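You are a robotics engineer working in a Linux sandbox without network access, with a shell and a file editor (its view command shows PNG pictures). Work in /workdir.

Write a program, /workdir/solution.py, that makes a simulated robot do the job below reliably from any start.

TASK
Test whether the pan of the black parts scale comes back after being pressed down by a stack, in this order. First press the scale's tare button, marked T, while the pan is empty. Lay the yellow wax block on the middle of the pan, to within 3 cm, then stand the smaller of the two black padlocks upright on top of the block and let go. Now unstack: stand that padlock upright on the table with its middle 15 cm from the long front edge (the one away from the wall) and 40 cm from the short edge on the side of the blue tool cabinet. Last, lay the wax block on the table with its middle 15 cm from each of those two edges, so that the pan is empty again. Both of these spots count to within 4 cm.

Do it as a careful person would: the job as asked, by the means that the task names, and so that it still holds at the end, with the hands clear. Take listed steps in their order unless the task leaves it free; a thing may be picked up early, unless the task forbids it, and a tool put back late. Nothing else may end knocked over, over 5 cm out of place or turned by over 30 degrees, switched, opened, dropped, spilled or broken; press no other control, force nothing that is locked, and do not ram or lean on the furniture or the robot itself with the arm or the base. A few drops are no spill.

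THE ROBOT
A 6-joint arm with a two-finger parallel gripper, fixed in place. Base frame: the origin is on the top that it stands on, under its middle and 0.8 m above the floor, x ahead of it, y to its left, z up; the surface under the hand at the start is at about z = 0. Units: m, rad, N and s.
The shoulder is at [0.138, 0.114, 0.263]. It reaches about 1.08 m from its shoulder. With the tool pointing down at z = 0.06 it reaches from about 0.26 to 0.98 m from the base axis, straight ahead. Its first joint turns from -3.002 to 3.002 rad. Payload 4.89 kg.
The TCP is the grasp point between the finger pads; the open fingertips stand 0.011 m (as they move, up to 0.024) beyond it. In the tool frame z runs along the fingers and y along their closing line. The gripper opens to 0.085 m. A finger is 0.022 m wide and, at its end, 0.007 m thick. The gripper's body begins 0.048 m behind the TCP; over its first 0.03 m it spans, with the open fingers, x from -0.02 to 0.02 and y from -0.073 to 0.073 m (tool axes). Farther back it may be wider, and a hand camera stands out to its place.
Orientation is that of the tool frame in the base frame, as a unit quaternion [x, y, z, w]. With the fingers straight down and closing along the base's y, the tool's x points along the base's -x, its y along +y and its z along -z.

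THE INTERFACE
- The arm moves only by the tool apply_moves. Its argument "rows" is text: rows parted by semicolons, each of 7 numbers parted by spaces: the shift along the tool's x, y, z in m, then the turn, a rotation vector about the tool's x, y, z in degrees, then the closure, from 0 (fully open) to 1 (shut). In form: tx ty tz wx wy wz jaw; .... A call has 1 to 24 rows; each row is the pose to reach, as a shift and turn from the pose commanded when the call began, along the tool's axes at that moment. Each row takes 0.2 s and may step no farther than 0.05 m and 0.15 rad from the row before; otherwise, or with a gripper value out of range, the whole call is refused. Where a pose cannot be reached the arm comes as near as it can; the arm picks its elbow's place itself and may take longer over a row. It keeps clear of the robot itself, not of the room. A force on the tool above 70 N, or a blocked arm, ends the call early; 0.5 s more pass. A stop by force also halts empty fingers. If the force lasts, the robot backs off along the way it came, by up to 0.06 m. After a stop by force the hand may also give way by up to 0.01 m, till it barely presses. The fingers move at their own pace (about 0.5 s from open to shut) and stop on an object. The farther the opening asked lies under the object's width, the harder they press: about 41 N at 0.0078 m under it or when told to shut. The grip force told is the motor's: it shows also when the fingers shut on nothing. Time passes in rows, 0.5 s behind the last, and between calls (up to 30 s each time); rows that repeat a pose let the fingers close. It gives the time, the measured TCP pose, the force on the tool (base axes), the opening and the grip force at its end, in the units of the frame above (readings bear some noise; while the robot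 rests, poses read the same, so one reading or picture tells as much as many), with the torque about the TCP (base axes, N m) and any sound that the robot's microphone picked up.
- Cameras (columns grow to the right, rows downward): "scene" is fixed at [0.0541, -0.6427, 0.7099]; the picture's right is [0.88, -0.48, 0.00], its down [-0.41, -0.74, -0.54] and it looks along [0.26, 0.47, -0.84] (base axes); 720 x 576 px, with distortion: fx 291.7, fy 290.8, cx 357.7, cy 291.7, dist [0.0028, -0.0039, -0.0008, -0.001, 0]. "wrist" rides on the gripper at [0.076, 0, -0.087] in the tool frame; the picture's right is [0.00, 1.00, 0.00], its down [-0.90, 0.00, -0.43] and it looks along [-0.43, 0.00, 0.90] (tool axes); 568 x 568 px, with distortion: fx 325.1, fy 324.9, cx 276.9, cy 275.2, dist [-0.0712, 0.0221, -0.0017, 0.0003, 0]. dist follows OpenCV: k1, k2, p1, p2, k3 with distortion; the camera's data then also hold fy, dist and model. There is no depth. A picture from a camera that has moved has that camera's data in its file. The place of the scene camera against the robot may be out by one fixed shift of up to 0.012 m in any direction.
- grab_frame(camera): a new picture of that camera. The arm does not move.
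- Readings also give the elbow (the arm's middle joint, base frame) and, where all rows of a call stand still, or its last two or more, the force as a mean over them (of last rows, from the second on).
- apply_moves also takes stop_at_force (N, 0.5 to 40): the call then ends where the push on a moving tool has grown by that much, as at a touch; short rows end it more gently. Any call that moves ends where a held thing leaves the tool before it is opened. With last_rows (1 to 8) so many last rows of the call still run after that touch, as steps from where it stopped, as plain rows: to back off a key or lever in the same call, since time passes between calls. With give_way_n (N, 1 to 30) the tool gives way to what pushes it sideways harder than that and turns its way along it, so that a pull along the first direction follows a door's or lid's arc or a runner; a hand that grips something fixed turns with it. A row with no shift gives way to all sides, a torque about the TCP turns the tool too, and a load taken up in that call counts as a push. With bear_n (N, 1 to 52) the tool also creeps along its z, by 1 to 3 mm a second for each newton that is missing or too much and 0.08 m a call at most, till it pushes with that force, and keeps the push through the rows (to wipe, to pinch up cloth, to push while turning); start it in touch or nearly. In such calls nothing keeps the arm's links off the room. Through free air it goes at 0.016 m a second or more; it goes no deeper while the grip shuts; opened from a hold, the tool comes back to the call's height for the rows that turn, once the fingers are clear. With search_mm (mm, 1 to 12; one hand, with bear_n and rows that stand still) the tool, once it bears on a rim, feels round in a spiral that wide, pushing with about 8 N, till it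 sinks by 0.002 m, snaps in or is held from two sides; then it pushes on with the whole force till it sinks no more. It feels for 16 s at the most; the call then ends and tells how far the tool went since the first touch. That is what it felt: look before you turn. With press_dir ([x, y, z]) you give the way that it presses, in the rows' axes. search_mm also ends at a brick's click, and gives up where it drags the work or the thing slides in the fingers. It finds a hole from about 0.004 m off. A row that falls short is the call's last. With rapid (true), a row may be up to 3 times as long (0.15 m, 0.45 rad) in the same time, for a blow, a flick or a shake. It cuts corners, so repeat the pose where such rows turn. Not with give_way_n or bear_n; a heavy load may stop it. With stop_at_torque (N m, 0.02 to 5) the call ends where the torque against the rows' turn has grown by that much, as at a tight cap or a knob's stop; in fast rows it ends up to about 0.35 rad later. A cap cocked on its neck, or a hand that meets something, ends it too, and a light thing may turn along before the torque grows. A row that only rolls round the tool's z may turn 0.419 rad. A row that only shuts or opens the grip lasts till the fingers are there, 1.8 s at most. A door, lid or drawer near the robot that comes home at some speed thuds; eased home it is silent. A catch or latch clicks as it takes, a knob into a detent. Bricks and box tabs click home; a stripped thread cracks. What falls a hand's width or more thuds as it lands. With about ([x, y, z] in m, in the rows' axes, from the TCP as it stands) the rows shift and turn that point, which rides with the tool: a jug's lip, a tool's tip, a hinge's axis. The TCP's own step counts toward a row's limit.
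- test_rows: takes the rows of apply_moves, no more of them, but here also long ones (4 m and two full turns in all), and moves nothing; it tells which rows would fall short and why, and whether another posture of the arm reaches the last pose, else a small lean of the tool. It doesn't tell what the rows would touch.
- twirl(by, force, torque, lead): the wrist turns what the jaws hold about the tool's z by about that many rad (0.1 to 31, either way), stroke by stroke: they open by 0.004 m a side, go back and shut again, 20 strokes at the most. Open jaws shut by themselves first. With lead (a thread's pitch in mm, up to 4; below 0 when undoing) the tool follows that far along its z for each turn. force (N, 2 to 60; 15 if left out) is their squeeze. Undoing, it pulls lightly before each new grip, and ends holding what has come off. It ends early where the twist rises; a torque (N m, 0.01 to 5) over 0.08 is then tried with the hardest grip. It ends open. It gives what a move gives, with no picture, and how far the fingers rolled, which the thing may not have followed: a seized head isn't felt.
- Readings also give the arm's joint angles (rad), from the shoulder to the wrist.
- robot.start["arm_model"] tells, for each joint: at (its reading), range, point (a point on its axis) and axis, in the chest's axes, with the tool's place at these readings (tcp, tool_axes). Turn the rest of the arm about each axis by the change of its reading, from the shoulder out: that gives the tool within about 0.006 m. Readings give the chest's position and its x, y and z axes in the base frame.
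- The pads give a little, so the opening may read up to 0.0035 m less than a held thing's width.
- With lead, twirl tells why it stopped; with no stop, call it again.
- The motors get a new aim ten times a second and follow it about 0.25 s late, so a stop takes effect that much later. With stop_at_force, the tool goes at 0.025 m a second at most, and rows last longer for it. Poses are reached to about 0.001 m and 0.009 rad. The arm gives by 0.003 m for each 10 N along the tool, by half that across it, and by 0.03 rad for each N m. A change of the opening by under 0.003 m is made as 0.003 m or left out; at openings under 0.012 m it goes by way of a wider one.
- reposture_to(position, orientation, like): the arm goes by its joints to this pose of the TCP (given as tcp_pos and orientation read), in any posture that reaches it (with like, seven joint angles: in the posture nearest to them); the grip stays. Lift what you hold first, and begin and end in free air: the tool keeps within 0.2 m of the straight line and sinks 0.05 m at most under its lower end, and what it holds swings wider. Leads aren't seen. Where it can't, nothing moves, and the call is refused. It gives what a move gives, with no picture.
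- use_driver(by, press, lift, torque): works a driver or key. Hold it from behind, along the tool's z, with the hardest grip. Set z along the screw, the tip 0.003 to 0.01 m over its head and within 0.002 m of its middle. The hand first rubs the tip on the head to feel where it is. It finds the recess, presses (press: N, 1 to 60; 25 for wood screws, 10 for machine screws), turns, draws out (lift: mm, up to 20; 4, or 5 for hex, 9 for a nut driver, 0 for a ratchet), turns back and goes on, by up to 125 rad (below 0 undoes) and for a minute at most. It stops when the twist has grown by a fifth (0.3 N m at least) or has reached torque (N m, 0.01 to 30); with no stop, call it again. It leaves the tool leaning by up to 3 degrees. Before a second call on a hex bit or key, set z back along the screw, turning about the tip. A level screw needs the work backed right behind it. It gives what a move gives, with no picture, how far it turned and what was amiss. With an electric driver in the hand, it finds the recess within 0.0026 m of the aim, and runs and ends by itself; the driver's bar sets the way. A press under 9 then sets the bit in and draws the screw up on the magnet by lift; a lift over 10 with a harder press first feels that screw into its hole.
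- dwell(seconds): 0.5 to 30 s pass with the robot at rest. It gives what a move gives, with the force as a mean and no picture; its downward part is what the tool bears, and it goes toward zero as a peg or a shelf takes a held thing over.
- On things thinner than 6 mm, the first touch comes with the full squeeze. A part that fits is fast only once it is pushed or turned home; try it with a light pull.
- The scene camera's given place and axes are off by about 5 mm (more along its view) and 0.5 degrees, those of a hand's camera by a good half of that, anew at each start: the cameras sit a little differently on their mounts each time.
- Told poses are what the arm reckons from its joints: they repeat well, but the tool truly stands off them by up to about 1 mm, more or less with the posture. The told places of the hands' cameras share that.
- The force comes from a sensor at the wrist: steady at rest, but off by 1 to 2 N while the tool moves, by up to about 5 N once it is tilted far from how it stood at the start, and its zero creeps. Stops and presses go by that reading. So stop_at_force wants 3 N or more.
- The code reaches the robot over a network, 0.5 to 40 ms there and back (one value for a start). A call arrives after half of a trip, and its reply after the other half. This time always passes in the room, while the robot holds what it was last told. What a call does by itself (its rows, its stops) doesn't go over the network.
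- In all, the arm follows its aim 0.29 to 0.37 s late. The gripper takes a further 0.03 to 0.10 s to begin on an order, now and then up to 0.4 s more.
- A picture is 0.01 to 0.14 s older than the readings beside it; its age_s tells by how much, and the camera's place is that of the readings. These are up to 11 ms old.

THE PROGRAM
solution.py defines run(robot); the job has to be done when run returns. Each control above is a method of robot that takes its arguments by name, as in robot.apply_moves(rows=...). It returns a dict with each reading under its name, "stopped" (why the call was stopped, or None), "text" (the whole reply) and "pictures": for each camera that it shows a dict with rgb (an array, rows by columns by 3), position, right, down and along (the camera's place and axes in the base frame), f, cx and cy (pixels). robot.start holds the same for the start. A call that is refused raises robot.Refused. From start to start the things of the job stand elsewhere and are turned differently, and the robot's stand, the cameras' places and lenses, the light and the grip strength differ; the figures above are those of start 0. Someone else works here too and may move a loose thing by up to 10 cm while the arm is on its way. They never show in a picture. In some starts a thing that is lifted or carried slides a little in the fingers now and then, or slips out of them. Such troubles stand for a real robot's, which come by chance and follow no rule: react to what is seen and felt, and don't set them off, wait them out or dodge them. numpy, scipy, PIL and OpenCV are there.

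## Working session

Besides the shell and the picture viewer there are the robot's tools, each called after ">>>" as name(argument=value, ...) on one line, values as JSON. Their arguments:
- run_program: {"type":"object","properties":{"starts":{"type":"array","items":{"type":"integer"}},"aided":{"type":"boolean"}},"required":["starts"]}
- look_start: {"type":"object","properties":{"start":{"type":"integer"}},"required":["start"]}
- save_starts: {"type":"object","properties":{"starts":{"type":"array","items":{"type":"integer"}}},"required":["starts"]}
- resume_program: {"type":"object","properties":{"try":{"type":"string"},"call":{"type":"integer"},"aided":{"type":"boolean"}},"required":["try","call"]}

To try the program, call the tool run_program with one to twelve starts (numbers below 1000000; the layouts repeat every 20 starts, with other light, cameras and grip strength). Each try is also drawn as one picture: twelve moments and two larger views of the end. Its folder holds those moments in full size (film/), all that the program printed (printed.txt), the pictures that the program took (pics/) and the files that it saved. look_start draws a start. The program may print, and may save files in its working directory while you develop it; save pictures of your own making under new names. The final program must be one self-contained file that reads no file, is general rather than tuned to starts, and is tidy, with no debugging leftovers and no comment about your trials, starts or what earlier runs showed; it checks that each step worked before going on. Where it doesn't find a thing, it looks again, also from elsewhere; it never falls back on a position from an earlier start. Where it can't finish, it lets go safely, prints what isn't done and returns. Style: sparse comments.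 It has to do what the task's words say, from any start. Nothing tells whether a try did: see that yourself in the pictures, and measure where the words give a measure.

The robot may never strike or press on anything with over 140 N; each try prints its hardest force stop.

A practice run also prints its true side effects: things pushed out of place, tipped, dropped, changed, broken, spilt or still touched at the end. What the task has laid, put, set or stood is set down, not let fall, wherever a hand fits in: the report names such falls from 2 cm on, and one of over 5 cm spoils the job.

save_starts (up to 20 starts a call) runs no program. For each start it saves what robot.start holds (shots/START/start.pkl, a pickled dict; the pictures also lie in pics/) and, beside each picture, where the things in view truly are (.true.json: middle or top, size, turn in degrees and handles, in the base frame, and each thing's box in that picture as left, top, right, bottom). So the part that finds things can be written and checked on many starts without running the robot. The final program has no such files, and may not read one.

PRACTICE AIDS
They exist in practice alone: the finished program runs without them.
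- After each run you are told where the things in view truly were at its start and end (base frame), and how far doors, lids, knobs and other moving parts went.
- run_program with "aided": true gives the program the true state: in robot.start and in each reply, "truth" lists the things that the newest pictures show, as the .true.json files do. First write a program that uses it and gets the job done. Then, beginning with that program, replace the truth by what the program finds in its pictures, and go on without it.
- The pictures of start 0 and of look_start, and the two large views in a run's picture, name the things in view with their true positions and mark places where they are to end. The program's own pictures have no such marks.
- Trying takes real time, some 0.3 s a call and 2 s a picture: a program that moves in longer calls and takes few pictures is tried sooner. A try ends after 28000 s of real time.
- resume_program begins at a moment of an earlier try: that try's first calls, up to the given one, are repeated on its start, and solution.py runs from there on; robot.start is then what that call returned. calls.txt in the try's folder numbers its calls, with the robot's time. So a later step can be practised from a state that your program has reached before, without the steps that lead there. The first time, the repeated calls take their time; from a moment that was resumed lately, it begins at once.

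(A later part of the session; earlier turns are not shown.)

```bash
cd /workdir && wc -l src/*.py && cat build.sh && cat src/head.py src/arm.py
```

```text
  151 src/arm.py
   70 src/collect.py
    7 src/exp1.py
   62 src/exp2.py
  124 src/head.py
  587 src/job.py
   11 src/res.py
   16 src/spy.py
   30 src/stress.py
   38 src/trace.py
  484 src/vision.py
 1580 total
cat src/head.py src/arm.py src/vision.py src/job.py "$@" > solution.py && python -c "import solution"
"""Tare the parts scale, stack the wax block and the small padlock on it, and unstack them."""
import itertools
from dataclasses import dataclass, replace
from functools import cached_property, lru_cache

import cv2
import numpy as np
from scipy import ndimage, sparse
from scipy.optimize import least_squares
from scipy.sparse.csgraph import dijkstra
from scipy.spatial.transform import Rotation

UP = np.array([0.0, 0.0, 1.0])
DEG = np.pi / 180
OPEN = 0.085
CAMERA = np.array([0.076, 0.0, -0.087])
TILT = 27 * DEG                             # gains reach and lets the hand camera look straight down
STEEP = 52 * DEG                            # the tilt from which a quarter turn clears the table
HEADINGS = np.arange(0, 360, 5) * DEG
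AHEAD = np.array([0.5, 0.0, 0.0])           # the middle of the arm's reach
HIGH = 0.15                                 # the hand travels at this height
WALL_GAP = 0.27                             # the wrist keeps this far from the wall, where the lamp stands

TABLE = np.array([1.56, 0.87])
SCALE = np.array([0.170, 0.220, 0.018])
PAN = np.array([0.0, 0.018, 0.018])         # places on the scale, in its own frame
BUTTON = np.array([0.055, -0.086, 0.021])
DISPLAY = np.array([0.0, -0.086, 0.018])
LABEL = np.array([0.0, 0.089, 0.018])
WAX = np.array([0.086, 0.056, 0.028])
WAX_TOP = np.array([0.078, 0.048])
PADLOCK = np.array([0.038, 0.015, 0.033])
SHACKLE, SHACKLE_WIRE = 0.022, 0.006
BIG_PADLOCK = np.array([0.050, 0.021, 0.037])
UPRIGHT, FLAT, PROPPED, ON_EDGE = STANCES = (0, 0), (90, 90), (90, 65), (0, 90)   # spin, then tip toward the yaw

PADLOCK_SPOT = (0.40, 0.15)                 # from the cabinet's edge, from the front edge
WAX_SPOT = (0.15, 0.15)


class Failed(Exception):
    pass


def wrap(angle):
    return (angle + np.pi) % (2 * np.pi) - np.pi


def direction(angle):
    return np.array([np.cos(angle), np.sin(angle), 0.0])


def turn_z(angle):
    c, s = np.cos(angle), np.sin(angle)
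    return np.array([[c, -s, 0], [s, c, 0], [0, 0, 1]])


def apart(a, b):
    return np.hypot(a[0] - b[0], a[1] - b[1])


def ramp(value, zero, one):
    return np.clip((value - zero) / (one - zero), 0, 1)


def grid(*ranges):
    return np.stack(np.meshgrid(*ranges, indexing="ij"), -1).reshape(-1, len(ranges)).astype(float)


def placed(place, points):
    """Points of a thing in the base frame. A place is x, y, z of its foot and its yaw; there may be many."""
    place, points = np.asarray(place), np.asarray(points)
    x, y, z, yaw = place.T.reshape((4,) + place.shape[:-1] + (1,) * (points.ndim - 1))
    a, b, c = np.moveaxis(points, -1, 0)
    return np.stack([x + np.cos(yaw) * a - np.sin(yaw) * b, y + np.sin(yaw) * a + np.cos(yaw) * b, z + c], -1)


def local(place, points):
    return (points - place[:3]) @ turn_z(place[3])


def fingertip(opening):
    """How far the fingers stand beyond the TCP."""
    return np.sqrt(0.057 ** 2 - (opening / 2 - 0.005) ** 2) - 0.0325


def hand_parts(opening):
    """Corners of the two fingers, their linkages and the palm, in the tool frame."""
    half, tip = opening / 2, fingertip(opening)
    finger = [(half, tip), (half + 0.007, tip), (half + 0.013, tip - 0.013),
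              (half + 0.013, tip - 0.04), (half, tip - 0.04)]
    linkage = [(half + 0.003, tip - 0.04), (half + 0.032, tip - 0.043), (0.07, -0.075), (0.005, -0.085)]
    palm = [(-0.022, -0.048), (0.022, -0.048), (0.042, -0.08), (-0.042, -0.08)]
    return [np.array([(x, side * y, z) for x in (-width, width) for y, z in shape])
            for shape, width, sides in ((finger, 0.011, (-1, 1)), (linkage, 0.019, (-1, 1)), (palm, 0.02, (1,)))
            for side in sides]


@dataclass
class Thing:
    size: np.ndarray
    place: np.ndarray
    stance: tuple = UPRIGHT
    score: float = 0.0

    @property
    def lying(self):
        return self.stance != UPRIGHT

    @property
    def extent(self):
        return self.size[{UPRIGHT: [0, 1, 2], ON_EDGE: [2, 1, 0]}.get(self.stance, [2, 0, 1])]

    @property
    def centre(self):
        return self.place[:3] + self.extent[2] / 2 * UP

    @property
    def top(self):
        return self.place[2] + self.extent[2]

    def covers(self, points, margin=0.0):
        return np.all(np.abs(local(self.place, points)[..., :2]) < self.extent[:2] / 2 + margin, -1)


# ---------------------------------------------------------------- arm

def tool_axes(pose):
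    """A pose is x, y, z, heading (the camera's side), tilt (fingers toward it) and lean."""
    heading, tilt, lean = pose[3:]
    return Rotation.from_euler("ZXY", [heading, lean, -tilt]).as_matrix() * [1, -1, -1]


def at_height(pose, z):
    return np.r_[pose[:2], z, pose[3:]]


def eased(path, pace=1.0):
    """One pose for each row along a path, starting and ending gently."""
    change = np.diff(path, axis=0)
    rows = np.maximum(np.linalg.norm(change[:, :3], axis=1) / 0.04, np.abs(change[:, 3:]).sum(1) / 0.13) / pace
    run = np.r_[0, np.cumsum(rows)]
    if run[-1] < 0.005:
        return []
    count = np.arange(np.ceil(run[-1] + 1.5))
    speed = np.minimum(np.minimum(count, count[::-1]) + 0.7, 2.0)
    marks = np.cumsum(speed) / speed.sum() * run[-1]
    return list(np.column_stack([np.interp(marks, run, values) for values in np.transpose(path)]))


def legs(route):
    return [pose for leg in zip(route, route[1:]) for pose in eased(leg)]


class Arm:
    def __init__(self, robot):
        self.robot = robot
        self.reading = robot.start
        self.opening = OPEN
        model = robot.start["arm_model"]
        point, axis = np.array(model["point"]), np.array(model["axis"])
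        self.hub = point[0] + robot.start["chest position"]
        self.upper = np.linalg.norm(np.cross(point[3] - point[1], axis[1]))
        self.fore = np.linalg.norm(np.cross(point[4] - point[3], axis[1]))
        self.side = (point[5] - point[0]) @ axis[1]
        self.neck = (point[5] - model["tcp"]) @ axis[5]
        self.hand = (model["tcp"] - point[5]) @ axis[6]
        self.limits = np.array(model["range"])[[0, 1, 3, 4, 5, 6]]

    @property
    def position(self):
        return np.array(self.reading["tcp_pos"])

    @property
    def axes(self):
        return Rotation.from_quat(self.reading["orientation"]).as_matrix()

    @property
    def pose(self):
        heading, lean, tilt = Rotation.from_matrix(self.axes * [1, -1, -1]).as_euler("ZXY")
        joints = self.reading["joint angles"]
        middle = joints[0] + np.pi - joints[6]
        return np.r_[self.position, middle + wrap(heading - middle), -tilt, lean]

    def joints(self, pose):
        """The six joint angles with the elbow up, or None beyond reach."""
        x, _, z = tool_axes(pose).T
        wrist = pose[:3] - self.hand * z - self.hub
        radius = np.hypot(wrist[0], wrist[1])
        if radius <= self.side:
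            return None
        base = np.arctan2(wrist[1], wrist[0]) - np.arcsin(self.side / radius)
        wrist, x, z = np.array([wrist, x, z]) @ turn_z(base)
        neck = np.array([-z[2], 0, z[0]]) / np.hypot(z[0], z[2])
        out, _, up = wrist - self.neck * neck
        c = (out ** 2 + up ** 2 - self.upper ** 2 - self.fore ** 2) / (2 * self.upper * self.fore)
        if abs(c) > 1:
            return None
        elbow = np.arccos(c)
        shoulder = np.arctan2(out, up) - np.arctan2(self.fore * np.sin(elbow), self.upper + self.fore * c)
        pitch = shoulder + elbow + np.arctan2(neck[2], neck[0])
        roll = np.arctan2(np.linalg.det([-neck, x, z]), -neck @ x)
        return np.array([base, shoulder, elbow, pitch, np.arccos(z[1]), roll])

    def wrist(self, pose):
        """The middles of the three housings between the forearm and the hand."""
        z = tool_axes(pose)[:, 2]
        across = direction(self.joints(pose)[0] + np.pi / 2)
        neck = np.cross(z, across)
        last = pose[:3] - self.hand * z
        middle = last - self.neck * neck / np.linalg.norm(neck)
        return np.array([last, middle, middle - self.side * across])

    def reaches(self, pose, spare=1.0):
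        joints = self.joints(pose)
        margin = spare * np.array([0.1, 0.1, 0.24, 0.3, 0.1, 0.06])
        if joints is None or apart(pose, self.hub) < 0.235 + 0.025 * spare:
            return False
        return bool(np.all(joints > self.limits[:, 0] + margin) and np.all(joints < self.limits[:, 1] - margin))

    def unwound(self, pose):
        """The same pose with the heading counted as the last joint has to turn."""
        joints = self.joints(pose)
        middle = joints[0] + np.pi - joints[5]
        return np.r_[pose[:3], middle + wrap(pose[3] - middle), pose[4:]]

    def passable(self, poses):
        return (all(self.reaches(pose, 0.2) for pose in poses)
                and bool(np.all(np.abs(np.diff([self.joints(pose)[5] for pose in poses])) < 1)))

    def follow(self, poses, **options):
        """Runs the rows; tells why they were stopped, if they were."""
        for first in range(0, len(poses), 24):
            position, axes, batch = self.position, self.axes, poses[first:first + 24]
            rows = [np.r_[(pose[:3] - position) @ axes,
                          Rotation.from_matrix(axes.T @ tool_axes(pose)).as_rotvec(degrees=True),
                          1 - self.opening / OPEN] for pose in batch]
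            text = "; ".join(" ".join(f"{value:.5f}" for value in row) for row in rows)
            self.reading = self.robot.apply_moves(rows=text, **options)
            if self.reading["stopped"] or np.linalg.norm(self.position - batch[-1][:3]) > 0.008:
                return self.reading["stopped"] or "fell short"
        return None

    def line(self, pose, pace=1.0, **options):
        return self.follow(eased([self.pose, self.unwound(pose)], pace), **options)

    def vertical(self, z, pace=1.0, **options):
        return self.follow(eased([self.pose, at_height(self.pose, z)], pace), **options)

    def inward(self, pose):
        """The pose drawn to a distance from the base at which the hand turns freely."""
        offset = pose[:2] - self.hub[:2]
        radius = np.linalg.norm(offset)
        drawn = np.r_[self.hub[:2] + offset * np.clip(radius, 0.48, 0.7) / radius, pose[2:]]
        drawn[3] += 0.15 * (np.arctan2(offset[1], offset[0]) + np.pi - 0.2 - pose[3])
        return drawn

    def way(self, pose, height):
        """Up to the given height at least, across, and down to the pose."""
        start, pose = self.pose, self.unwound(pose)
        a, b = at_height(start, max(start[2], height)), at_height(pose, max(pose[2], height))
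        for via in ([], [b], [a], [a, b]):
            poses = legs([start, a, *map(self.inward, via), b, pose])
            if self.passable(poses):
                return poses
        raise Failed("the arm has no way to where it is needed")

    def travel(self, pose, height):
        if self.follow(self.way(pose, height)) not in (None, "fell short"):
            raise Failed("the arm was stopped on its way")

    def grip(self, opening):
        self.opening = opening
        self.reading = self.robot.apply_moves(rows=f"0 0 0 0 0 0 {1 - opening / OPEN:.4f}")
        return self.reading["grip_width"]
```

```bash
cd /workdir && sed -n 1,480p src/vision.py
```

```text
# ---------------------------------------------------------------- pictures

def camera_axes(picture):
    return np.array([picture["right"], picture["down"], picture["along"]])


def remounted(picture, error):
    """The picture with its camera shifted and turned along its own axes."""
    axes = camera_axes(picture)
    right, down, along = Rotation.from_rotvec(error[3:]).as_matrix() @ axes
    return dict(picture, position=picture["position"] + error[:3] @ axes, right=right, down=down, along=along)


def on_table(picture, rays):
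    eye, rays = np.array(picture["position"]), rays @ camera_axes(picture)
    return eye[:2] - rays[:, :2] * eye[2] / rays[:, 2:]


def wood_marks(picture):
    """Rays toward marks in the wood's grain, and their descriptors."""
    image = np.ascontiguousarray(picture["rgb"], np.uint8)
    wood = cv2.erode((image[..., 0] > 1.5 * image[..., 2] + 20).astype(np.uint8), np.ones((15, 15), np.uint8))
    marks, looks = cv2.SIFT_create(1200, contrastThreshold=0.01).detectAndCompute(image[..., 1], wood)
    if len(marks) < 10:
        return None
    lens = np.array([[picture["f"], 0, picture["cx"]], [0, picture.get("fy", picture["f"]), picture["cy"]], [0, 0, 1]])
    rays = cv2.undistortPoints(np.array([[mark.pt] for mark in marks]), lens, np.array(picture.get("dist", [0.0] * 5)))
    return picture, np.c_[rays[:, 0], np.ones(len(rays))], looks


def mount_error(pictures):
    """How the camera is off on its mount: so that the same grain falls on the same spot in all pictures."""
    pairs = []
    for (a, rays_a, looks_a), (b, rays_b, looks_b) in itertools.combinations(filter(None, map(wood_marks, pictures)), 2):
        matches = cv2.BFMatcher(crossCheck=True).match(looks_a, looks_b)
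        rays_a, rays_b = rays_a[[match.queryIdx for match in matches]], rays_b[[match.trainIdx for match in matches]]
        near = np.linalg.norm(on_table(a, rays_a) - on_table(b, rays_b), axis=1) < 0.035
        pairs.append((a, rays_a[near], b, rays_b[near]))

    def misfit(error):
        gaps = [(on_table(remounted(a, error), rays_a) - on_table(remounted(b, error), rays_b)).ravel()
                for a, rays_a, b, rays_b in pairs]
        return np.concatenate(gaps + [0.1 * error])

    error = np.zeros(6)
    for tolerance in (0.005, 0.0007):
        error = least_squares(misfit, error, loss="cauchy", f_scale=tolerance, x_scale=0.003).x
    credible = (np.abs(misfit(error)) < 0.001).sum() > 120 and np.abs(error).max() < 0.025
    return error if credible else np.zeros(6)


def fleeting(method):
    """A layer that is kept for the last few pictures only."""
    return property(lru_cache(3)(method))


def through_lens(picture, rays):
    k1, k2, p1, p2, k3 = map(float, picture.get("dist", np.zeros(5)))
    depth = np.maximum(rays[..., 2], 1e-3)
    x, y = rays[..., 0] / depth, rays[..., 1] / depth
    r2 = np.minimum(x * x + y * y, 4)
    radial = 1 + r2 * (k1 + r2 * (k2 + r2 * k3))
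    x, y = (x * radial + 2 * p1 * x * y + p2 * (r2 + 2 * x * x),
            y * radial + 2 * p2 * x * y + p1 * (r2 + 2 * y * y))
    return np.stack([picture["cx"] + picture["f"] * x, picture["cy"] + picture.get("fy", picture["f"]) * y], -1)


class View:
    """A picture redrawn as if its camera looked straight down. Its layers are NaN where nothing is seen."""
    HALF = 315

    def __init__(self, picture, hand=(), lettering=(), focal=325):
        self.eye = np.array(picture["position"])
        self.yaw = np.arctan2(picture["right"][1], picture["right"][0])
        self.turn = turn_z(self.yaw)[:2, :2]
        self.focal, self.lettering = focal, lettering
        axes = camera_axes(picture)
        steps = np.arange(-self.HALF, self.HALF + 1, dtype=np.float32)[:, None] / focal
        x, y, z = (axes @ turn_z(self.yaw)).T.astype(np.float32)
        rays = steps[:, None] * x + steps * y - z
        source = through_lens(picture, rays).astype(np.float32)
        source[rays[..., 2] < 0.45 * np.linalg.norm(rays, axis=-1)] = -10
        image = np.ascontiguousarray(picture["rgb"], np.uint8)
        clear = np.ones(image.shape[:2], np.uint8)
        for part in hand:
            corners = through_lens(picture, (part - self.eye) @ axes.T)
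            cv2.fillConvexPoly(clear, cv2.convexHull(corners.astype(np.int32)), 0)
        clear = cv2.erode(clear, np.ones((7, 7), np.uint8), borderValue=0)
        self.seen = cv2.remap(clear, source, None, cv2.INTER_NEAREST) > 0
        self.image = cv2.remap(image, source, None, cv2.INTER_LINEAR, borderMode=cv2.BORDER_REPLICATE)

    def pixel_size(self, z):
        return (self.eye[2] - z) / self.focal

    def pixels(self, points):
        return (points[..., :2] - self.eye[:2]) @ self.turn / self.pixel_size(points[..., 2:]) + self.HALF

    def sample(self, layer, points, order=1):
        where = np.moveaxis(self.pixels(points), -1, 0)
        return ndimage.map_coordinates(getattr(self, layer), where, order=order, cval=np.nan)

    def shows(self, point, radius):
        return np.isfinite(self.sample("warm", point + radius * grid(*[(-1, 1)] * 3))).all()

    def disc(self, diameter):
        return cv2.getStructuringElement(cv2.MORPH_ELLIPSE, (int(diameter / self.pixel_size(0.04)) | 1,) * 2)

    def masked(self, values):
        return np.where(self.seen, values, np.nan).astype(np.float32)

    def colours(self):
        return cv2.split(cv2.GaussianBlur(self.image.astype(np.float32), (0, 0), 0.7))

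    def dull(self):
        red, _, blue = self.colours()
        brightness = np.maximum(red, 2 * blue - red) / self.wood_level
        return ramp(brightness + 0.3 * np.nan_to_num(self.warm), 0.8, 0.55).astype(np.float32)

    @cached_property
    def warm(self):
        """1 on wood and wax, 0 on all that is grey, black or blue."""
        red, _, blue = self.colours()
        return self.masked(ramp((red - blue) / (red + 10), 0.2, 0.42) * ramp(red - blue, 15, 50))

    @cached_property
    def wood_level(self):
        red = self.image[self.warm > 0.9, 0]
        return float(np.percentile(red, 70)) if red.size > 500 else 200.0

    @cached_property
    def wood_hue(self):
        return np.median(np.r_[self.yellow[self.warm > 0.9], 0.55])

    @fleeting
    def cold(self):
        return 1 - self.warm

    @fleeting
    def light(self):
        return self.masked(np.log(self.colours()[1] + 20))

    @fleeting
    def vivid(self):
        red, _, blue = self.colours()
        return self.masked(0.5 * np.log(np.maximum(red - blue, 0) + 40))

    @fleeting
    def yellow(self):
        red, green, blue = self.colours()
        return self.masked(np.clip((green - blue) / np.maximum(red - blue, 30), 0, 1))

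    @fleeting
    def dark(self):
        """1 on black bodies, also where a shackle lies across them."""
        return self.masked(cv2.morphologyEx(self.dull(), cv2.MORPH_CLOSE, self.disc(0.013)))

    @fleeting
    def dim(self):
        return self.masked(-np.log(self.colours()[0] / self.wood_level + 0.2))

    @fleeting
    def tint(self):
        """A padlock's black is a little browner than the scale's."""
        red, green, _ = self.colours()
        return self.masked(cv2.GaussianBlur(np.log((red + 15) / (green + 15)), (0, 0), 1.2))

    @fleeting
    def glint(self):
        """1 on thin bright metal. Known lettering is kept from passing for it."""
        _, green, blue = self.colours()
        white = cv2.GaussianBlur(np.minimum(green, blue), (0, 0), 0.0011 / self.pixel_size(0.04))
        glint = np.tanh(cv2.morphologyEx(white, cv2.MORPH_TOPHAT, self.disc(0.011)) / (0.35 * self.wood_level))
        for corners in self.lettering:
            cv2.fillConvexPoly(glint, cv2.convexHull(self.pixels(corners)[:, ::-1].astype(np.int32)), 0.2)
        return self.masked(glint)

    @property
    def steel_blue(self):
        red, green, blue = self.colours()
        return self.masked((red < 0.6 * blue) & (blue > 30) & (blue < 0.8 * self.wood_level)
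                           & (green > 0.62 * red + 0.38 * blue) & (green < blue))

    @fleeting
    def bare(self):
        clutter = ((self.warm < 0.5) | (self.dull() > 0.8) | ~self.seen).astype(np.uint8)
        return self.masked(1 - cv2.dilate(clutter, self.disc(0.007)))


def mean_seen(values, least=0.6):
    """Mean over the last axis, marked down if less than the given share of it is seen."""
    return np.nansum(values, -1) / np.maximum(np.isfinite(values).sum(-1), least * values.shape[-1])


def climb(score, start, step, halvings=4):
    """Pattern search for the best parameters nearby; score rates many sets of them at once."""
    moves = grid(*[(0, -size, size) if size else (0,) for size in step])
    for _ in range(40):
        values = score(start + moves)
        best = np.argmax(values)
        start = start + moves[best]
        if best == 0:
            moves, halvings = moves / 2, halvings - 1
            if not halvings:
                break
    return start, values[best]


def outline(corners, flat=None, count=64):
    """Points round a convex body whose corners appear at flat, with their outward normals."""
    flat = corners[:, :2] if flat is None else flat
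    ring = cv2.convexHull(flat.astype(np.float32), returnPoints=False)[:, 0]
    ring = np.r_[ring, ring[0]]
    sides = np.diff(flat[ring], axis=0)
    lengths = np.linalg.norm(sides, axis=1)
    run = np.r_[0, np.cumsum(lengths)]
    along = (np.arange(count) + 0.5) / count * run[-1]
    side = np.searchsorted(run, along) - 1
    points = np.column_stack([np.interp(along, run, values) for values in corners[ring].T])
    return points, np.c_[sides[side, 1], -sides[side, 0], np.zeros(count)] / lengths[side, None]


def rectangle(size, centre=(0, 0, 0)):
    return grid((-size[0] / 2, size[0] / 2), (-size[1] / 2, size[1] / 2), [0]) + centre


def drop(view, layer, places, edge, band, depths=(1, 0.6, 0.25)):
    """How much a layer falls from inside to outside at each point of an outline."""
    points, normals = edge
    offsets = band * np.array(depths)[:, None] * normals[:, None]
    values = view.sample(layer, placed(places, [points[:, None] - offsets, points[:, None] + offsets])).mean(-1)
    return values[..., 0, :] - values[..., 1, :]


def find_rectangles(view, layers, size, z, cell, count):
    """Places where some layer falls across all four sides of a level rectangle at height z."""
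    shrink = min(view.pixel_size(z) / cell, 1)
    images = [cv2.resize(getattr(view, name), None, fx=shrink, fy=shrink, interpolation=cv2.INTER_AREA)
              for name in layers]
    width = len(images[0])
    cell = view.pixel_size(z) * len(view.seen) / width
    middle = (width - 1) / 2
    best, best_yaw = np.zeros((2, width, width), np.float32)
    a, b = (int(round(length / 2 / cell)) for length in size[:2])
    for yaw in range(0, 180, 5):
        turn = cv2.getRotationMatrix2D((middle, middle), -yaw, 1)
        sides = np.zeros((4, width, width), np.float32)
        for image in images:
            turned = cv2.warpAffine(image, turn, (width, width), borderValue=np.nan)
            for axis, reach, box in ((0, a, (2 * b - 1, 1)), (1, b, (1, 2 * a - 1))):
                fall = np.nan_to_num(np.roll(turned, 1, axis) - np.roll(turned, -1, axis))
                fall = cv2.blur(np.clip(fall, -0.25, 0.25), box)
                for k, sign in enumerate((1, -1)):
                    sides[2 * axis + k] = np.maximum(sides[2 * axis + k], sign * np.roll(fall, -sign * reach, axis))
        score = cv2.warpAffine(np.prod(sides + 0.01, 0) ** 0.25, turn, (width, width),
                               flags=cv2.WARP_INVERSE_MAP | cv2.INTER_LINEAR)
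        best_yaw[score > best] = yaw * DEG
        best = np.maximum(best, score)
    peaks = np.argwhere((best == ndimage.maximum_filter(best, b)) & (best > 0.02))
    peaks = peaks[np.argsort(-best[tuple(peaks.T)])[:count]]
    return [np.r_[view.eye[:2] + view.turn @ (peak - middle) * cell, z, view.yaw + best_yaw[tuple(peak)]]
            for peak in peaks]


# ---------------------------------------------------------------- finding things

@dataclass
class Table:
    """Its x runs along the front edge and its y toward the wall; end is the sign of x on the cabinet's side."""
    place: np.ndarray
    end: int = 0

    def point(self, from_side, from_front):
        return placed(self.place, [self.end * (TABLE[0] / 2 - from_side), from_front - TABLE[1] / 2, 0.0])

    def inset(self, points):
        return (TABLE / 2 - np.abs(local(self.place, points)[..., :2])).min(-1)

    def from_wall(self, points):
        return TABLE[1] / 2 - local(self.place, points)[..., 1]


def table_edge(views, places, edge, band):
    return mean_seen(np.stack([drop(view, "warm", places, edge, band) for view in views], -1), 0.001)


def find_table(views):
    steps = np.arange(-1.5, 1.5, 0.04)
    points = grid(steps, steps, [0])
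    wood = np.nan_to_num(np.fmax.reduce([view.sample("warm", points) for view in views]) - 0.08)
    points, wood = points[wood != 0], wood[wood != 0]
    if (wood > 0.5).sum() < 100:
        return None
    edge = outline(rectangle(TABLE), count=120)

    def cover(places):
        return np.array([ramp(Table(place).inset(points), -0.02, 0.02) @ wood for place in places]) / (wood > 0.5).sum()

    def edged(places):
        return table_edge(views, places, edge, 0.08).mean(-1)

    middle = np.median(points[wood > 0.5], 0)
    places = np.array([climb(cover, np.r_[middle, yaw * DEG], [0.08, 0.08, 0, 8 * DEG], 3)[0]
                       for yaw in range(0, 180, 30)])
    place, fit = climb(edged, places[np.argmax(cover(places) + edged(places))], [0.02, 0.02, 0, 2 * DEG], 3)
    if local(place, np.zeros(3))[1] > 0:    # the robot is mounted at the front edge
        place[3] += np.pi
    return Table(place) if fit > 0.15 else None


def cabinet_end(views, table):
    beyond = grid(TABLE[0] / 2 + np.arange(0.04, 0.5, 0.02), np.arange(-0.5, 0.9, 0.02), [0])
    blue = {end: sum(np.nansum(view.sample("steel_blue", placed(table.place, beyond * [end, 1, 1]))) for view in views)
            for end in (1, -1)}
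    end = max(blue, key=blue.get)
    return end if blue[end] > 2 * blue[-end] + 30 else 0


def fit_table(views, table):
    """Fits the front edge and the cabinet's edge; also tells how clearly the fainter one shows."""
    along = np.linspace(0.02, 0.6, 50)
    points = np.r_[grid(along, [0], [0]), grid([0], along, [0])] - np.r_[TABLE / 2, 0]
    edge = points * [-table.end, 1, 1], np.repeat([[0, -1, 0], [table.end, 0, 0]], len(along), 0)

    def clearness(places, band):
        return table_edge(views, places, edge, band).reshape(len(places), 2, -1).mean(-1)

    place = table.place
    for band in (0.08, 0.03, 0.01):
        place, _ = climb(lambda places: clearness(places, band).sum(1), place, [band / 3, band / 3, 0, band / 3], 3)
    return Table(place, table.end), clearness(place[None], 0.012).min()


def letter_t(view, places):
    """How clearly a white T shows on the button of scales at these places."""
    stroke = np.r_[grid([-0.0025, 0, 0.0025], [0.0037], [0]), grid([0], [-0.0035, -0.001, 0.0015], [0])]
    ground = np.r_[grid([-0.003, 0.003], [-0.0035, -0.001, 0.001], [0]), grid([-0.002, 0.002], [0.0065], [0])]
    stroke, ground = (np.nan_to_num(view.sample("light", placed(places, BUTTON + points)), nan=blind)
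                      for points, blind in ((stroke, 0), (ground, 9)))
    return (stroke.mean(-1) + stroke.min(-1) - ground.mean(-1) - ground.max(-1)) / 2


def fit_button(view, place):
    """Shifts the scale to where its T shows best."""
    steps = np.arange(-0.012, 0.0121, 0.0007)
    places = place + grid(steps, steps, [0], [0])
    scores = letter_t(view, places)
    return Thing(SCALE, places[scores.argmax()], score=scores.max())


def fit_scale(view, place):
    """Fits the outline of a black slab that has a light display at one end."""
    arc = np.array([direction(angle) for angle in np.arange(0, 360, 15) * DEG])
    corners = rectangle(SCALE - 0.036, [0, 0, SCALE[2] - 0.004])[:, None] + 0.018 * arc
    edge = outline(corners.reshape(-1, 3), count=100)
    for band in (0.02, 0.008):
        place, fit = climb(lambda places: mean_seen(drop(view, "cold", places, edge, band), 0.8),
                           place, [band / 3, band / 3, 0, band * 3])
    display = outline(rectangle([0.066, 0.024], DISPLAY))
    places = np.array([place, place + [0, 0, 0, np.pi]])
    lit = mean_seen(np.tanh(drop(view, "light", places, display, 0.008) / 0.3))
    return Thing(SCALE, places[lit.argmax()], score=fit * ramp(lit.max(), 0, 0.4))


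def find_scale(view):
    return [fit_scale(view, place * [1, 1, 0, 1]) for place in find_rectangles(view, ["cold"], SCALE, SCALE[2], 0.006, 3)]


def fit_wax(view, place):
    """Fits the top face. The score is near 1 for a plain yellow face with an edge all round."""
    edge = outline(rectangle(WAX_TOP, WAX[2] * UP))

    def falls(places, width):
        band = width * view.pixel_size(WAX[2])
        return np.maximum(drop(view, "light", places, edge, band), drop(view, "vivid", places, edge, band))

    for width in (8, 4):
        place, _ = climb(lambda places: mean_seen(np.arcsinh(falls(places, width) / 0.1)),
                         place, [0.0015, 0.0015, 0, 2 * DEG], 3)
    face = placed(place, grid(np.linspace(-0.38, 0.38, 11), np.linspace(-0.34, 0.34, 7), [1]) * WAX)
    hue = view.sample("yellow", face)
    if np.isfinite(hue).mean() < 0.5:
        return Thing(WAX, place)
    wood = np.median(np.r_[view.yellow[view.warm > 0.9], 0.55])
    return Thing(WAX, place, score=mean_seen(ramp(falls(place, 5), 0.02, 0.1), 0.8)
                 * ramp(np.nanpercentile(hue + view.sample("cold", face) * 9, 15) - wood, -0.04, 0.03)
                 * ramp(np.nanmean(view.sample("warm", face)), 0.3, 0.6))


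def find_wax(view, support):
    found = []
    for level in (0.0, SCALE[2]):
        for place in find_rectangles(view, ["light", "vivid", "yellow"], WAX_TOP, level + WAX[2], 0.0025, 4):
            floors = support(placed(place, rectangle(WAX / 2)))
            place[2] = np.maximum(floors, 0).mean()
            if floors.max() >= 0 and abs(place[2] - level) < 0.01:
                found.append(fit_wax(view, place))
    return found


def padlock_shape(size, stance):
    """Points on the body's skin, inside the body and along the shackle, in the frame of the place."""
    width, thickness, height = size
    angles = np.arange(0, 360, 15) * DEG
    section = np.c_[np.cos(angles), np.sin(angles)]
    section = np.sign(section) * np.abs(section) ** 0.55 * [width / 2, thickness / 2]
    skin = np.array([(x, y, z) for z in (-height / 2, height / 2) for x, y in section])
    radius = 0.305 * width
    angles = np.linspace(0, np.pi, 9)
    shackle = np.c_[radius * np.cos(angles), 0 * angles, height / 2 + radius * (0.66 + np.sin(angles))]
    if stance == UPRIGHT:
        core, shackle = grid([-0.3, 0, 0.3], [0], [-0.3, 0.3]) * size, shackle[1:-1]
    else:
        core = grid([-0.36, 0, 0.36], [0], [-0.38, 0, 0.38]) * size
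        shackle = np.r_[shackle, grid([-radius, radius], [0], [height / 2 + 0.3 * radius])]
    turn = Rotation.from_euler("zy", stance, degrees=True)
    return [turn.apply(points) - turn.apply(skin)[:, 2].min() * UP for points in (skin, core, shackle)]


def padlock_likeness(views, core, shackle, outlined):
    """Up to 1 for a bright shackle on a dark body, up to 2 if that body also stands out from its ground."""
    shiny = [mean_seen(view.sample("glint", shackle), 0.8) for view in views]
    dark = [mean_seen(view.sample("dark", core), 0.8) for view in views]
    return ((np.mean(shiny, 0) + np.min(shiny, 0)) / 2 + np.mean(outlined, 0)) * ramp(np.mean(dark, 0), 0.4, 0.8)


def standing_out(view, places, edge, band, depths=(1, 0.6, 0.25)):
    dark, dim, tint = (drop(view, layer, places, edge, band, depths) for layer in ("dark", "dim", "tint"))
    return mean_seen(np.maximum((dark + np.tanh(dim / 0.5)) / 2, 0.8 * np.tanh(tint / 0.08)), 0.8)


def fit_padlock(views, padlock):
    count = len(views)
    views = [view for view in views if view.shows(padlock.centre, 0.012)] or views
    skin, core, shackle = padlock_shape(padlock.size, padlock.stance)
    place = padlock.place
    for band in (0.005, 0.003):
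        edges = [outline(skin, view.pixels(placed(place, skin)) @ turn_z(place[3] - view.yaw)[:2, :2], 40)
                 for view in views]

        def score(places):
            outlined = [standing_out(view, places, edge, band) for view, edge in zip(views, edges)]
            return padlock_likeness(views, placed(places, core), placed(places, shackle), outlined)
        place, fit = climb(score, place, [band / 2, band / 2, 0, 6 * DEG], 3)
    return replace(padlock, place=place, score=fit * np.sqrt(len(views) / count))


def find_padlocks(views, support, middle, reach, stances):
    """The best fits of the small padlock round a point."""
    steps = np.arange(-reach, reach, 0.003)
    spots = grid(middle[0] + steps, middle[1] + steps, [0], [0])
    spots[:, 2] = support(spots[:, :3])
    spots = spots[spots[:, 2] >= 0]
    near = placed(spots, grid([-0.005, 0.005], [-0.005, 0.005], [0.012]))
    spots = spots[mean_seen(np.concatenate([view.sample("dark", near) for view in views], -1), 0.5) > 0.3]
    found = []
    for stance in stances if len(spots) else ():
        skin, core, shackle = padlock_shape(PADLOCK, stance)
        edge = outline(skin * [1, 1, 0] + skin[:, 2].mean() * UP, count=12)
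        turns = grid([0], [0], [0], np.arange(0, 180 if stance == UPRIGHT else 360, 12) * DEG)
        scores = np.array([padlock_likeness(views, placed(spots + turn, core), placed(spots + turn, shackle),
                                            [0.6 * standing_out(views[0], spots + turn, edge, 0.005, [1])])
                           for turn in turns])
        best = scores.max(0)
        for _ in range(5):
            k = np.argmax(best)
            if best[k] < 0.15:
                break
            found.append(fit_padlock(views, Thing(PADLOCK, spots[k] + turns[scores[:, k].argmax()], stance)))
            best[np.linalg.norm(spots - spots[k], axis=1) < 0.012] = 0
    return found


def likeliest(things, count, least=0.4):
    """The best fits that are at different places."""
    kept = []
    for thing in sorted(things, key=lambda thing: -thing.score):
        if thing.score >= least and all(apart(thing.place, other.place) > 0.03 for other in kept):
            kept.append(thing)
    return kept[:count]
```

```bash
cd /workdir && sed -n 1,300p src/job.py
```

```text
# ---------------------------------------------------------------- room to move

class Clutter:
    """Heights of what stands on the table: the space through which no picture shows bare wood."""
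    CELL = 0.005

    def __init__(self, table, views):
        self.table = table
        xs, ys = (np.arange(-half, half, self.CELL) for half in TABLE / 2)
        self.points = placed(table.place, grid(xs, ys, [0])).reshape(len(xs), len(ys), 3)
        self.inset = table.inset(self.points)
        levels = np.arange(0, 0.12, 0.003)
        self.heights = self.fixed = np.where(self.inset > 0.02, levels[-1], 0)
        for view in views:
            for lower, z in zip(levels, levels[1:]):
                solid = self.fixed >= z
                free = view.sample("bare", self.points[solid] + z * UP, 0) > 0.5
                self.fixed[solid] = np.where(free, lower, self.fixed[solid])

    def level(self, thing, height, margin):
        self.fixed[thing.covers(self.points, margin)] = height

    def occupy(self, things):
        self.heights = self.fixed.copy()
        for thing in things:
            self.heights[thing.covers(self.points, 0.004)] = thing.top + SHACKLE * (thing.size is PADLOCK)

    def below(self, points, heights):
        cells = (local(self.table.place, points)[..., :2] + TABLE / 2) / self.CELL
        return ndimage.map_coordinates(heights, np.moveaxis(cells, -1, 0), order=1)

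    def distance(self, point):
        return np.linalg.norm(self.points[..., :2] - point[:2], axis=-1)

    def room(self, level=0.0):
        """How far a free surface at this level reaches round each cell."""
        return ndimage.distance_transform_edt((self.heights == level) & (self.inset > 0.02)) * self.CELL

    def cheapest(self, cost):
        return self.points.reshape(-1, 3)[cost.argmin()]

    def route(self, start, end, hazard):
        """A smooth way that keeps to bare wood and away from the edges, in case the load falls."""
        cost = (1 + hazard + 4 * np.exp(-self.room() / 0.03) + 30 * np.exp(-self.inset / 0.04)
                + 700 * ndimage.gaussian_filter(np.maximum(self.heights - SCALE[2], 0), 8))[::3, ::3]
        points = self.points[::3, ::3].reshape(-1, 3)
        index = np.arange(cost.size).reshape(cost.shape)
        pairs = [(index[1:], index[:-1]), (index[:, 1:], index[:, :-1]),
                 (index[1:, 1:], index[:-1, :-1]), (index[1:, :-1], index[:-1, 1:])]
        a, b = (np.concatenate([pair[side].ravel() for pair in pairs]) for side in (0, 1))
        weights = np.linalg.norm(points[a] - points[b], axis=1) * (cost.flat[a] + cost.flat[b])
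        first, last = (np.linalg.norm(points[:, :2] - point[:2], axis=1).argmin() for point in (start, end))
        _, onward = dijkstra(sparse.csr_matrix((weights, (a, b)), (cost.size,) * 2), False, last, True)
        cells = [first]
        while cells[-1] != last:
            cells.append(onward[cells[-1]])
        way = ndimage.gaussian_filter1d(points[[first] * 2 + cells + [last] * 2, :2], 2.5, 0, mode="nearest")
        return way + np.linspace(start[:2] - way[0], end[:2] - way[-1], len(way))


def hand_points(opening):
    """Points on the fingers, their linkages, the camera and the housings, in the tool frame."""
    half, tip = opening / 2, fingertip(opening)
    points = np.r_[grid([-0.011, 0, 0.011], half + np.array([0, 0.008]), [tip]),
                   grid([-0.011, 0.011], half + np.array([0, 0.014]), [tip - 0.013, tip - 0.027]),
                   grid([-0.019, 0.019], half + np.array([0, 0.016, 0.032]), [tip - 0.041]),
                   grid([-0.02, 0.02], [0, 0.035, 0.073], [-0.05, -0.075]),
                   grid([-0.056, -0.038, 0.062, 0.08, 0.099], [0, 0.017], [-0.083, -0.1, -0.125]),
                   grid([-0.042, 0.042], [0, 0.03], [-0.11, -0.14, -0.17, -0.2])]
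    return np.r_[points, points * [1, -1, 1]]


@dataclass
class Grasp:
    thing: Thing
    pose: np.ndarray
    width: float
    quarter: int                            # the hand's heading against the thing's yaw, in right angles

    @property
    def opening(self):
        return min(self.width + 0.025, OPEN)

    @property
    def rights(self):
        """Whether a quarter turn of the hand stands the thing up."""
        return self.thing.lying and self.quarter == 2 and self.pose[4] > STEEP - DEG

    @property
    def held(self):
        """The thing's centre in the tool frame."""
        return (self.thing.centre - self.pose[:3]) @ tool_axes(self.pose)

    def release(self, spot, heading):
        """The pose that rests the thing on a spot."""
        pose = np.r_[spot, heading, self.pose[4] - np.pi / 2 * self.rights, 0]
        height = self.thing.size[2] if self.rights else self.thing.extent[2]
        pose[:3] += height / 2 * UP - tool_axes(pose) @ self.held
        return pose


def grasp_of(thing, quarter, gap, tilt, lean=0.0, skew=0.0):
    """The pads' ends meet the middle of the thing, their lowest corner a gap above its foot."""
    width, middle = thing.extent[1 - quarter % 2], thing.place[:3]
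    if thing.lying and quarter % 2:
        width, middle = width + SHACKLE, placed(thing.place, [SHACKLE / 2, 0, 0])
    elif gap > thing.extent[2]:
        width = SHACKLE_WIRE + 0.61 * width * (quarter % 2)
    pose = np.r_[middle, thing.place[3] + quarter * np.pi / 2 + skew, tilt, lean]
    axes, tip = tool_axes(pose), fingertip(width)
    pose[:2] -= axes[:2, 2] * (tip - 0.011)
    pose[2] += gap + np.abs(axes[2]) @ [0.011, width / 2 + 0.02, tip]
    return Grasp(thing, pose, width, quarter)


def grasps(thing):
    """Ways to take a thing, each with its awkwardness, the handiest first."""
    if thing.size is WAX:
        quarters, gaps, leans = {0: 0, 2: 0}, {0.006: 0, 0.013: 8}, (0, 4, 8, 12)
    elif thing.lying:
        quarters, gaps, leans = {0: 0, 1: 30, 2: 0, 3: 30}, {thing.extent[2] * 0.4 - 0.004: 0}, (0, 3)
    else:
        quarters, gaps, leans = {0: 0, 1: 35, 2: 0, 3: 35}, {0.008: 0, 0.014: 6, 0.035: 20}, (0, 4, 8)
    tilts = {tilt * DEG: abs(tilt - TILT / DEG) * 0.6 for tilt in (-30, -20, -10, 0, 15, 27, 33, 41, STEEP / DEG)}
    options = []
    for quarter, gap, tilt, lean, skew in itertools.product(quarters, gaps, tilts, leans, (0, 5, 10)):
        cost = quarters[quarter] + gaps[gap] + tilts[tilt] + 1.5 * lean + 0.8 * skew
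        if thing.lying and not (quarter == 2 and tilt > STEEP - DEG):
            cost += 35
        options += [(cost, quarter, gap, tilt, a * DEG, b * DEG) for a in {lean, -lean} for b in {skew, -skew}]
    for cost, *option in sorted(options):
        yield cost, grasp_of(thing, *option)


# ---------------------------------------------------------------- the job

class Job:
    def __init__(self, robot):
        self.robot = robot
        self.arm = Arm(robot)
        self.table = self.clutter = self.scale = self.wax = self.padlock = self.grasp = None
        self.decoys, self.missed = [], []
        self.mount = np.zeros(6)
        self.drew_out = False

    # looking

    def hand_view(self, picture):
        arm = self.arm
        hand = [arm.position + part @ arm.axes.T for part in hand_parts(arm.reading["grip_width"])]
        fields = [((0.052, 0.018), LABEL), ((0.076, 0.034), DISPLAY), ((0.02, 0.02), BUTTON)] if self.scale else []
        lettering = [placed(self.scale.place, rectangle(*field)) for field in fields]
        return View(remounted(picture, self.mount), hand, lettering)

    def picture(self, camera):
        return self.robot.grab_frame(camera=camera)["pictures"][camera]

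    def snap(self):
        return self.hand_view(self.picture("wrist"))

    def allowed(self, pose, spare=1.0):
        """Within reach, also at the height of travel, and clear of what stands along the wall."""
        return (self.arm.reaches(pose, spare) and self.arm.reaches(at_height(pose, max(pose[2], HIGH)), spare)
                and (self.table is None or self.table.from_wall(self.arm.wrist(pose)).min() > WALL_GAP))

    def aim_camera(self, eye, headings=HEADINGS):
        """Straight down from this place, or from as near to it as the arm comes."""
        arm, heading = self.arm, self.arm.pose[3]
        for share in np.linspace(0, 1, 21):
            poses = [np.r_[eye + share * (AHEAD - eye) * [1, 1, 0], turn, TILT, 0] for turn in headings]
            poses = [np.r_[pose[:3] - tool_axes(pose) @ CAMERA, pose[3:]] for pose in poses]
            poses = [arm.unwound(pose) for pose in poses if self.allowed(pose)]
            if poses:
                arm.opening = OPEN
                arm.travel(min(poses, key=lambda pose: abs(pose[3] - heading)), HIGH)
                return
            headings = HEADINGS
        raise Failed("the hand camera cannot get there")

    def look(self, eye, headings=HEADINGS):
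        self.aim_camera(eye, headings)
        return self.snap()

    def calibrate(self):
        pictures = []
        for *offset, heading in ((0.06, -0.16, 0.3, 20), (-0.04, -0.14, 0.33, 80),
                                 (0.04, -0.04, 0.3, 140), (-0.02, -0.08, 0.33, 200)):
            self.aim_camera(AHEAD + offset, [heading * DEG])
            pictures.append(self.picture("wrist"))
        self.mount = mount_error(pictures)

    def lookouts(self, height):
        """Places from which the part of the table ahead of the robot is seen."""
        spots = placed(self.table.place, grid(np.linspace(-0.66, 0.66, 8), [-0.28, 0.04], [height]))
        offsets = spots[:, :2] - self.arm.hub[:2]
        radius = np.linalg.norm(offsets, axis=1)
        return list(spots[(radius > 0.28) & (radius < 1.1) & (offsets[:, 0] > 0.3 * radius)])

    def sweep(self, height):
        spots = self.lookouts(height)
        while spots:
            spots.sort(key=lambda spot: -apart(spot, self.arm.position))
            yield self.look(spots.pop())

    def support(self, points, wax=None):
        """The height on which a thing would rest at each point, or -1 off the table."""
        heights = np.where(self.table.inset(points) > 0, 0.0, -1.0)
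        heights[self.scale.covers(points)] = SCALE[2]
        if wax:
            heights[wax.covers(points, -0.002)] = wax.top
        return heights

    def locate(self, name, glimpse, inspect, leads):
        """Looks closely at each lead, then searches the table. Only then does a doubtful sighting near a lead count."""
        def further(height):
            checked = []
            for view in self.sweep(height):
                for lead in likeliest(glimpse(view), 2):
                    if all(apart(lead.place, place) > 0.05 for place in checked):
                        checked.append(lead.place)
                        yield lead

        for height in (0.3, 0.38):
            doubtful = []
            for thing, sure in map(inspect, itertools.chain(leads, further(height))):
                if sure:
                    return thing
                if thing and any(apart(thing.place, lead.place) < 0.13 for lead in leads):
                    doubtful.append(thing)
            if doubtful:
                return best_of(doubtful, 0)
        raise Failed(f"the {name} was not found")

    def inspect_scale(self, lead):
        scale = best_of(find_scale(self.look(lead.place[:3] + 0.3 * UP)), 0.45)
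        if scale:
            view = self.look(placed(scale.place, BUTTON) + 0.17 * UP)
            scale = best_of([fit_button(view, scale.place)], 0.1)
        return scale, scale and scale.score > 0.2

    def glimpse_wax(self, view):
        return find_wax(view, self.support)

    def inspect_wax(self, lead):
        for offset in ([0, 0, 0.28], [-0.06, 0.03, 0.34]):
            wax = best_of(self.glimpse_wax(self.look(lead.place[:3] + offset)), 0.55)
            if wax and wax.score > 0.75:
                return wax, True
        return wax, False

    def weighed(self, views, padlock):
        """A padlock may have fallen onto something flat, but what stood there before is not to be taken for it."""
        ground = self.clutter.below(padlock.place[None, :3], self.clutter.fixed)[0]
        if ground > 0 and padlock.place[2] == 0:
            if ground > 0.045 or apart(padlock.place, self.padlock.place) > 0.15:
                padlock.score *= 0.6
            elif padlock.score > 0.4:
                raised = [replace(padlock, place=padlock.place + [0, 0, z, 0]) for z in (0.005, 0.009)]
                padlock = best_of([padlock] + [fit_padlock(views, guess) for guess in raised], 0)
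        return replace(padlock, score=padlock.score * (0.85 if padlock.stance == ON_EDGE else 1))

    def small_padlocks(self, views, middle, reach, stances):
        """Fits of the small padlock. What the bigger one fits as well is left out from then on."""
        def undisputed():
            return [padlock for padlock in found if not any(big.covers(padlock.centre, 0.008) for big in self.decoys)]

        found = find_padlocks(views, lambda points: self.support(points, self.wax), middle, reach, stances)
        if self.clutter:
            return [self.weighed(views, padlock) for padlock in undisputed()]
        for padlock in likeliest(undisputed(), 3):
            big = fit_padlock(views, replace(padlock, size=BIG_PADLOCK))
            if big.score > max(0.9, 0.87 * padlock.score):
                self.decoys.append(big)
        return undisputed()

    def glimpse_padlock(self, view, stances=(UPRIGHT, FLAT)):
        return self.small_padlocks([view], view.eye, 0.2, stances)

    def inspect_padlock(self, lead):
        for _ in range(3):
            eye = lead.place[:3] + 0.235 * UP
            views = [self.look(eye)]
            heading = self.arm.pose[3]
            views += [self.look(eye + turn_z(heading) @ [-0.06, side, 0], [heading]) for side in (-0.06, 0.06)]
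            if apart(self.wax.place, eye) < 0.15:
                self.wax = best_of(self.glimpse_wax(views[0]), 0.55) or self.wax
            lead = best_of(self.small_padlocks(views, eye, 0.15, STANCES if self.clutter else STANCES[:2]), 0.45)
            if not lead or apart(lead.place, eye) < 0.05:
                break
        return lead, lead and lead.score > 0.8

    def find_wax(self, leads=None):
        self.wax = self.locate("wax block", self.glimpse_wax, self.inspect_wax, [self.wax] if leads is None else leads)
        return self.wax

    def find_padlock(self, leads=None):
        self.padlock = self.locate("small padlock", self.glimpse_padlock, self.inspect_padlock,
                                   [self.padlock] if leads is None else leads)
```

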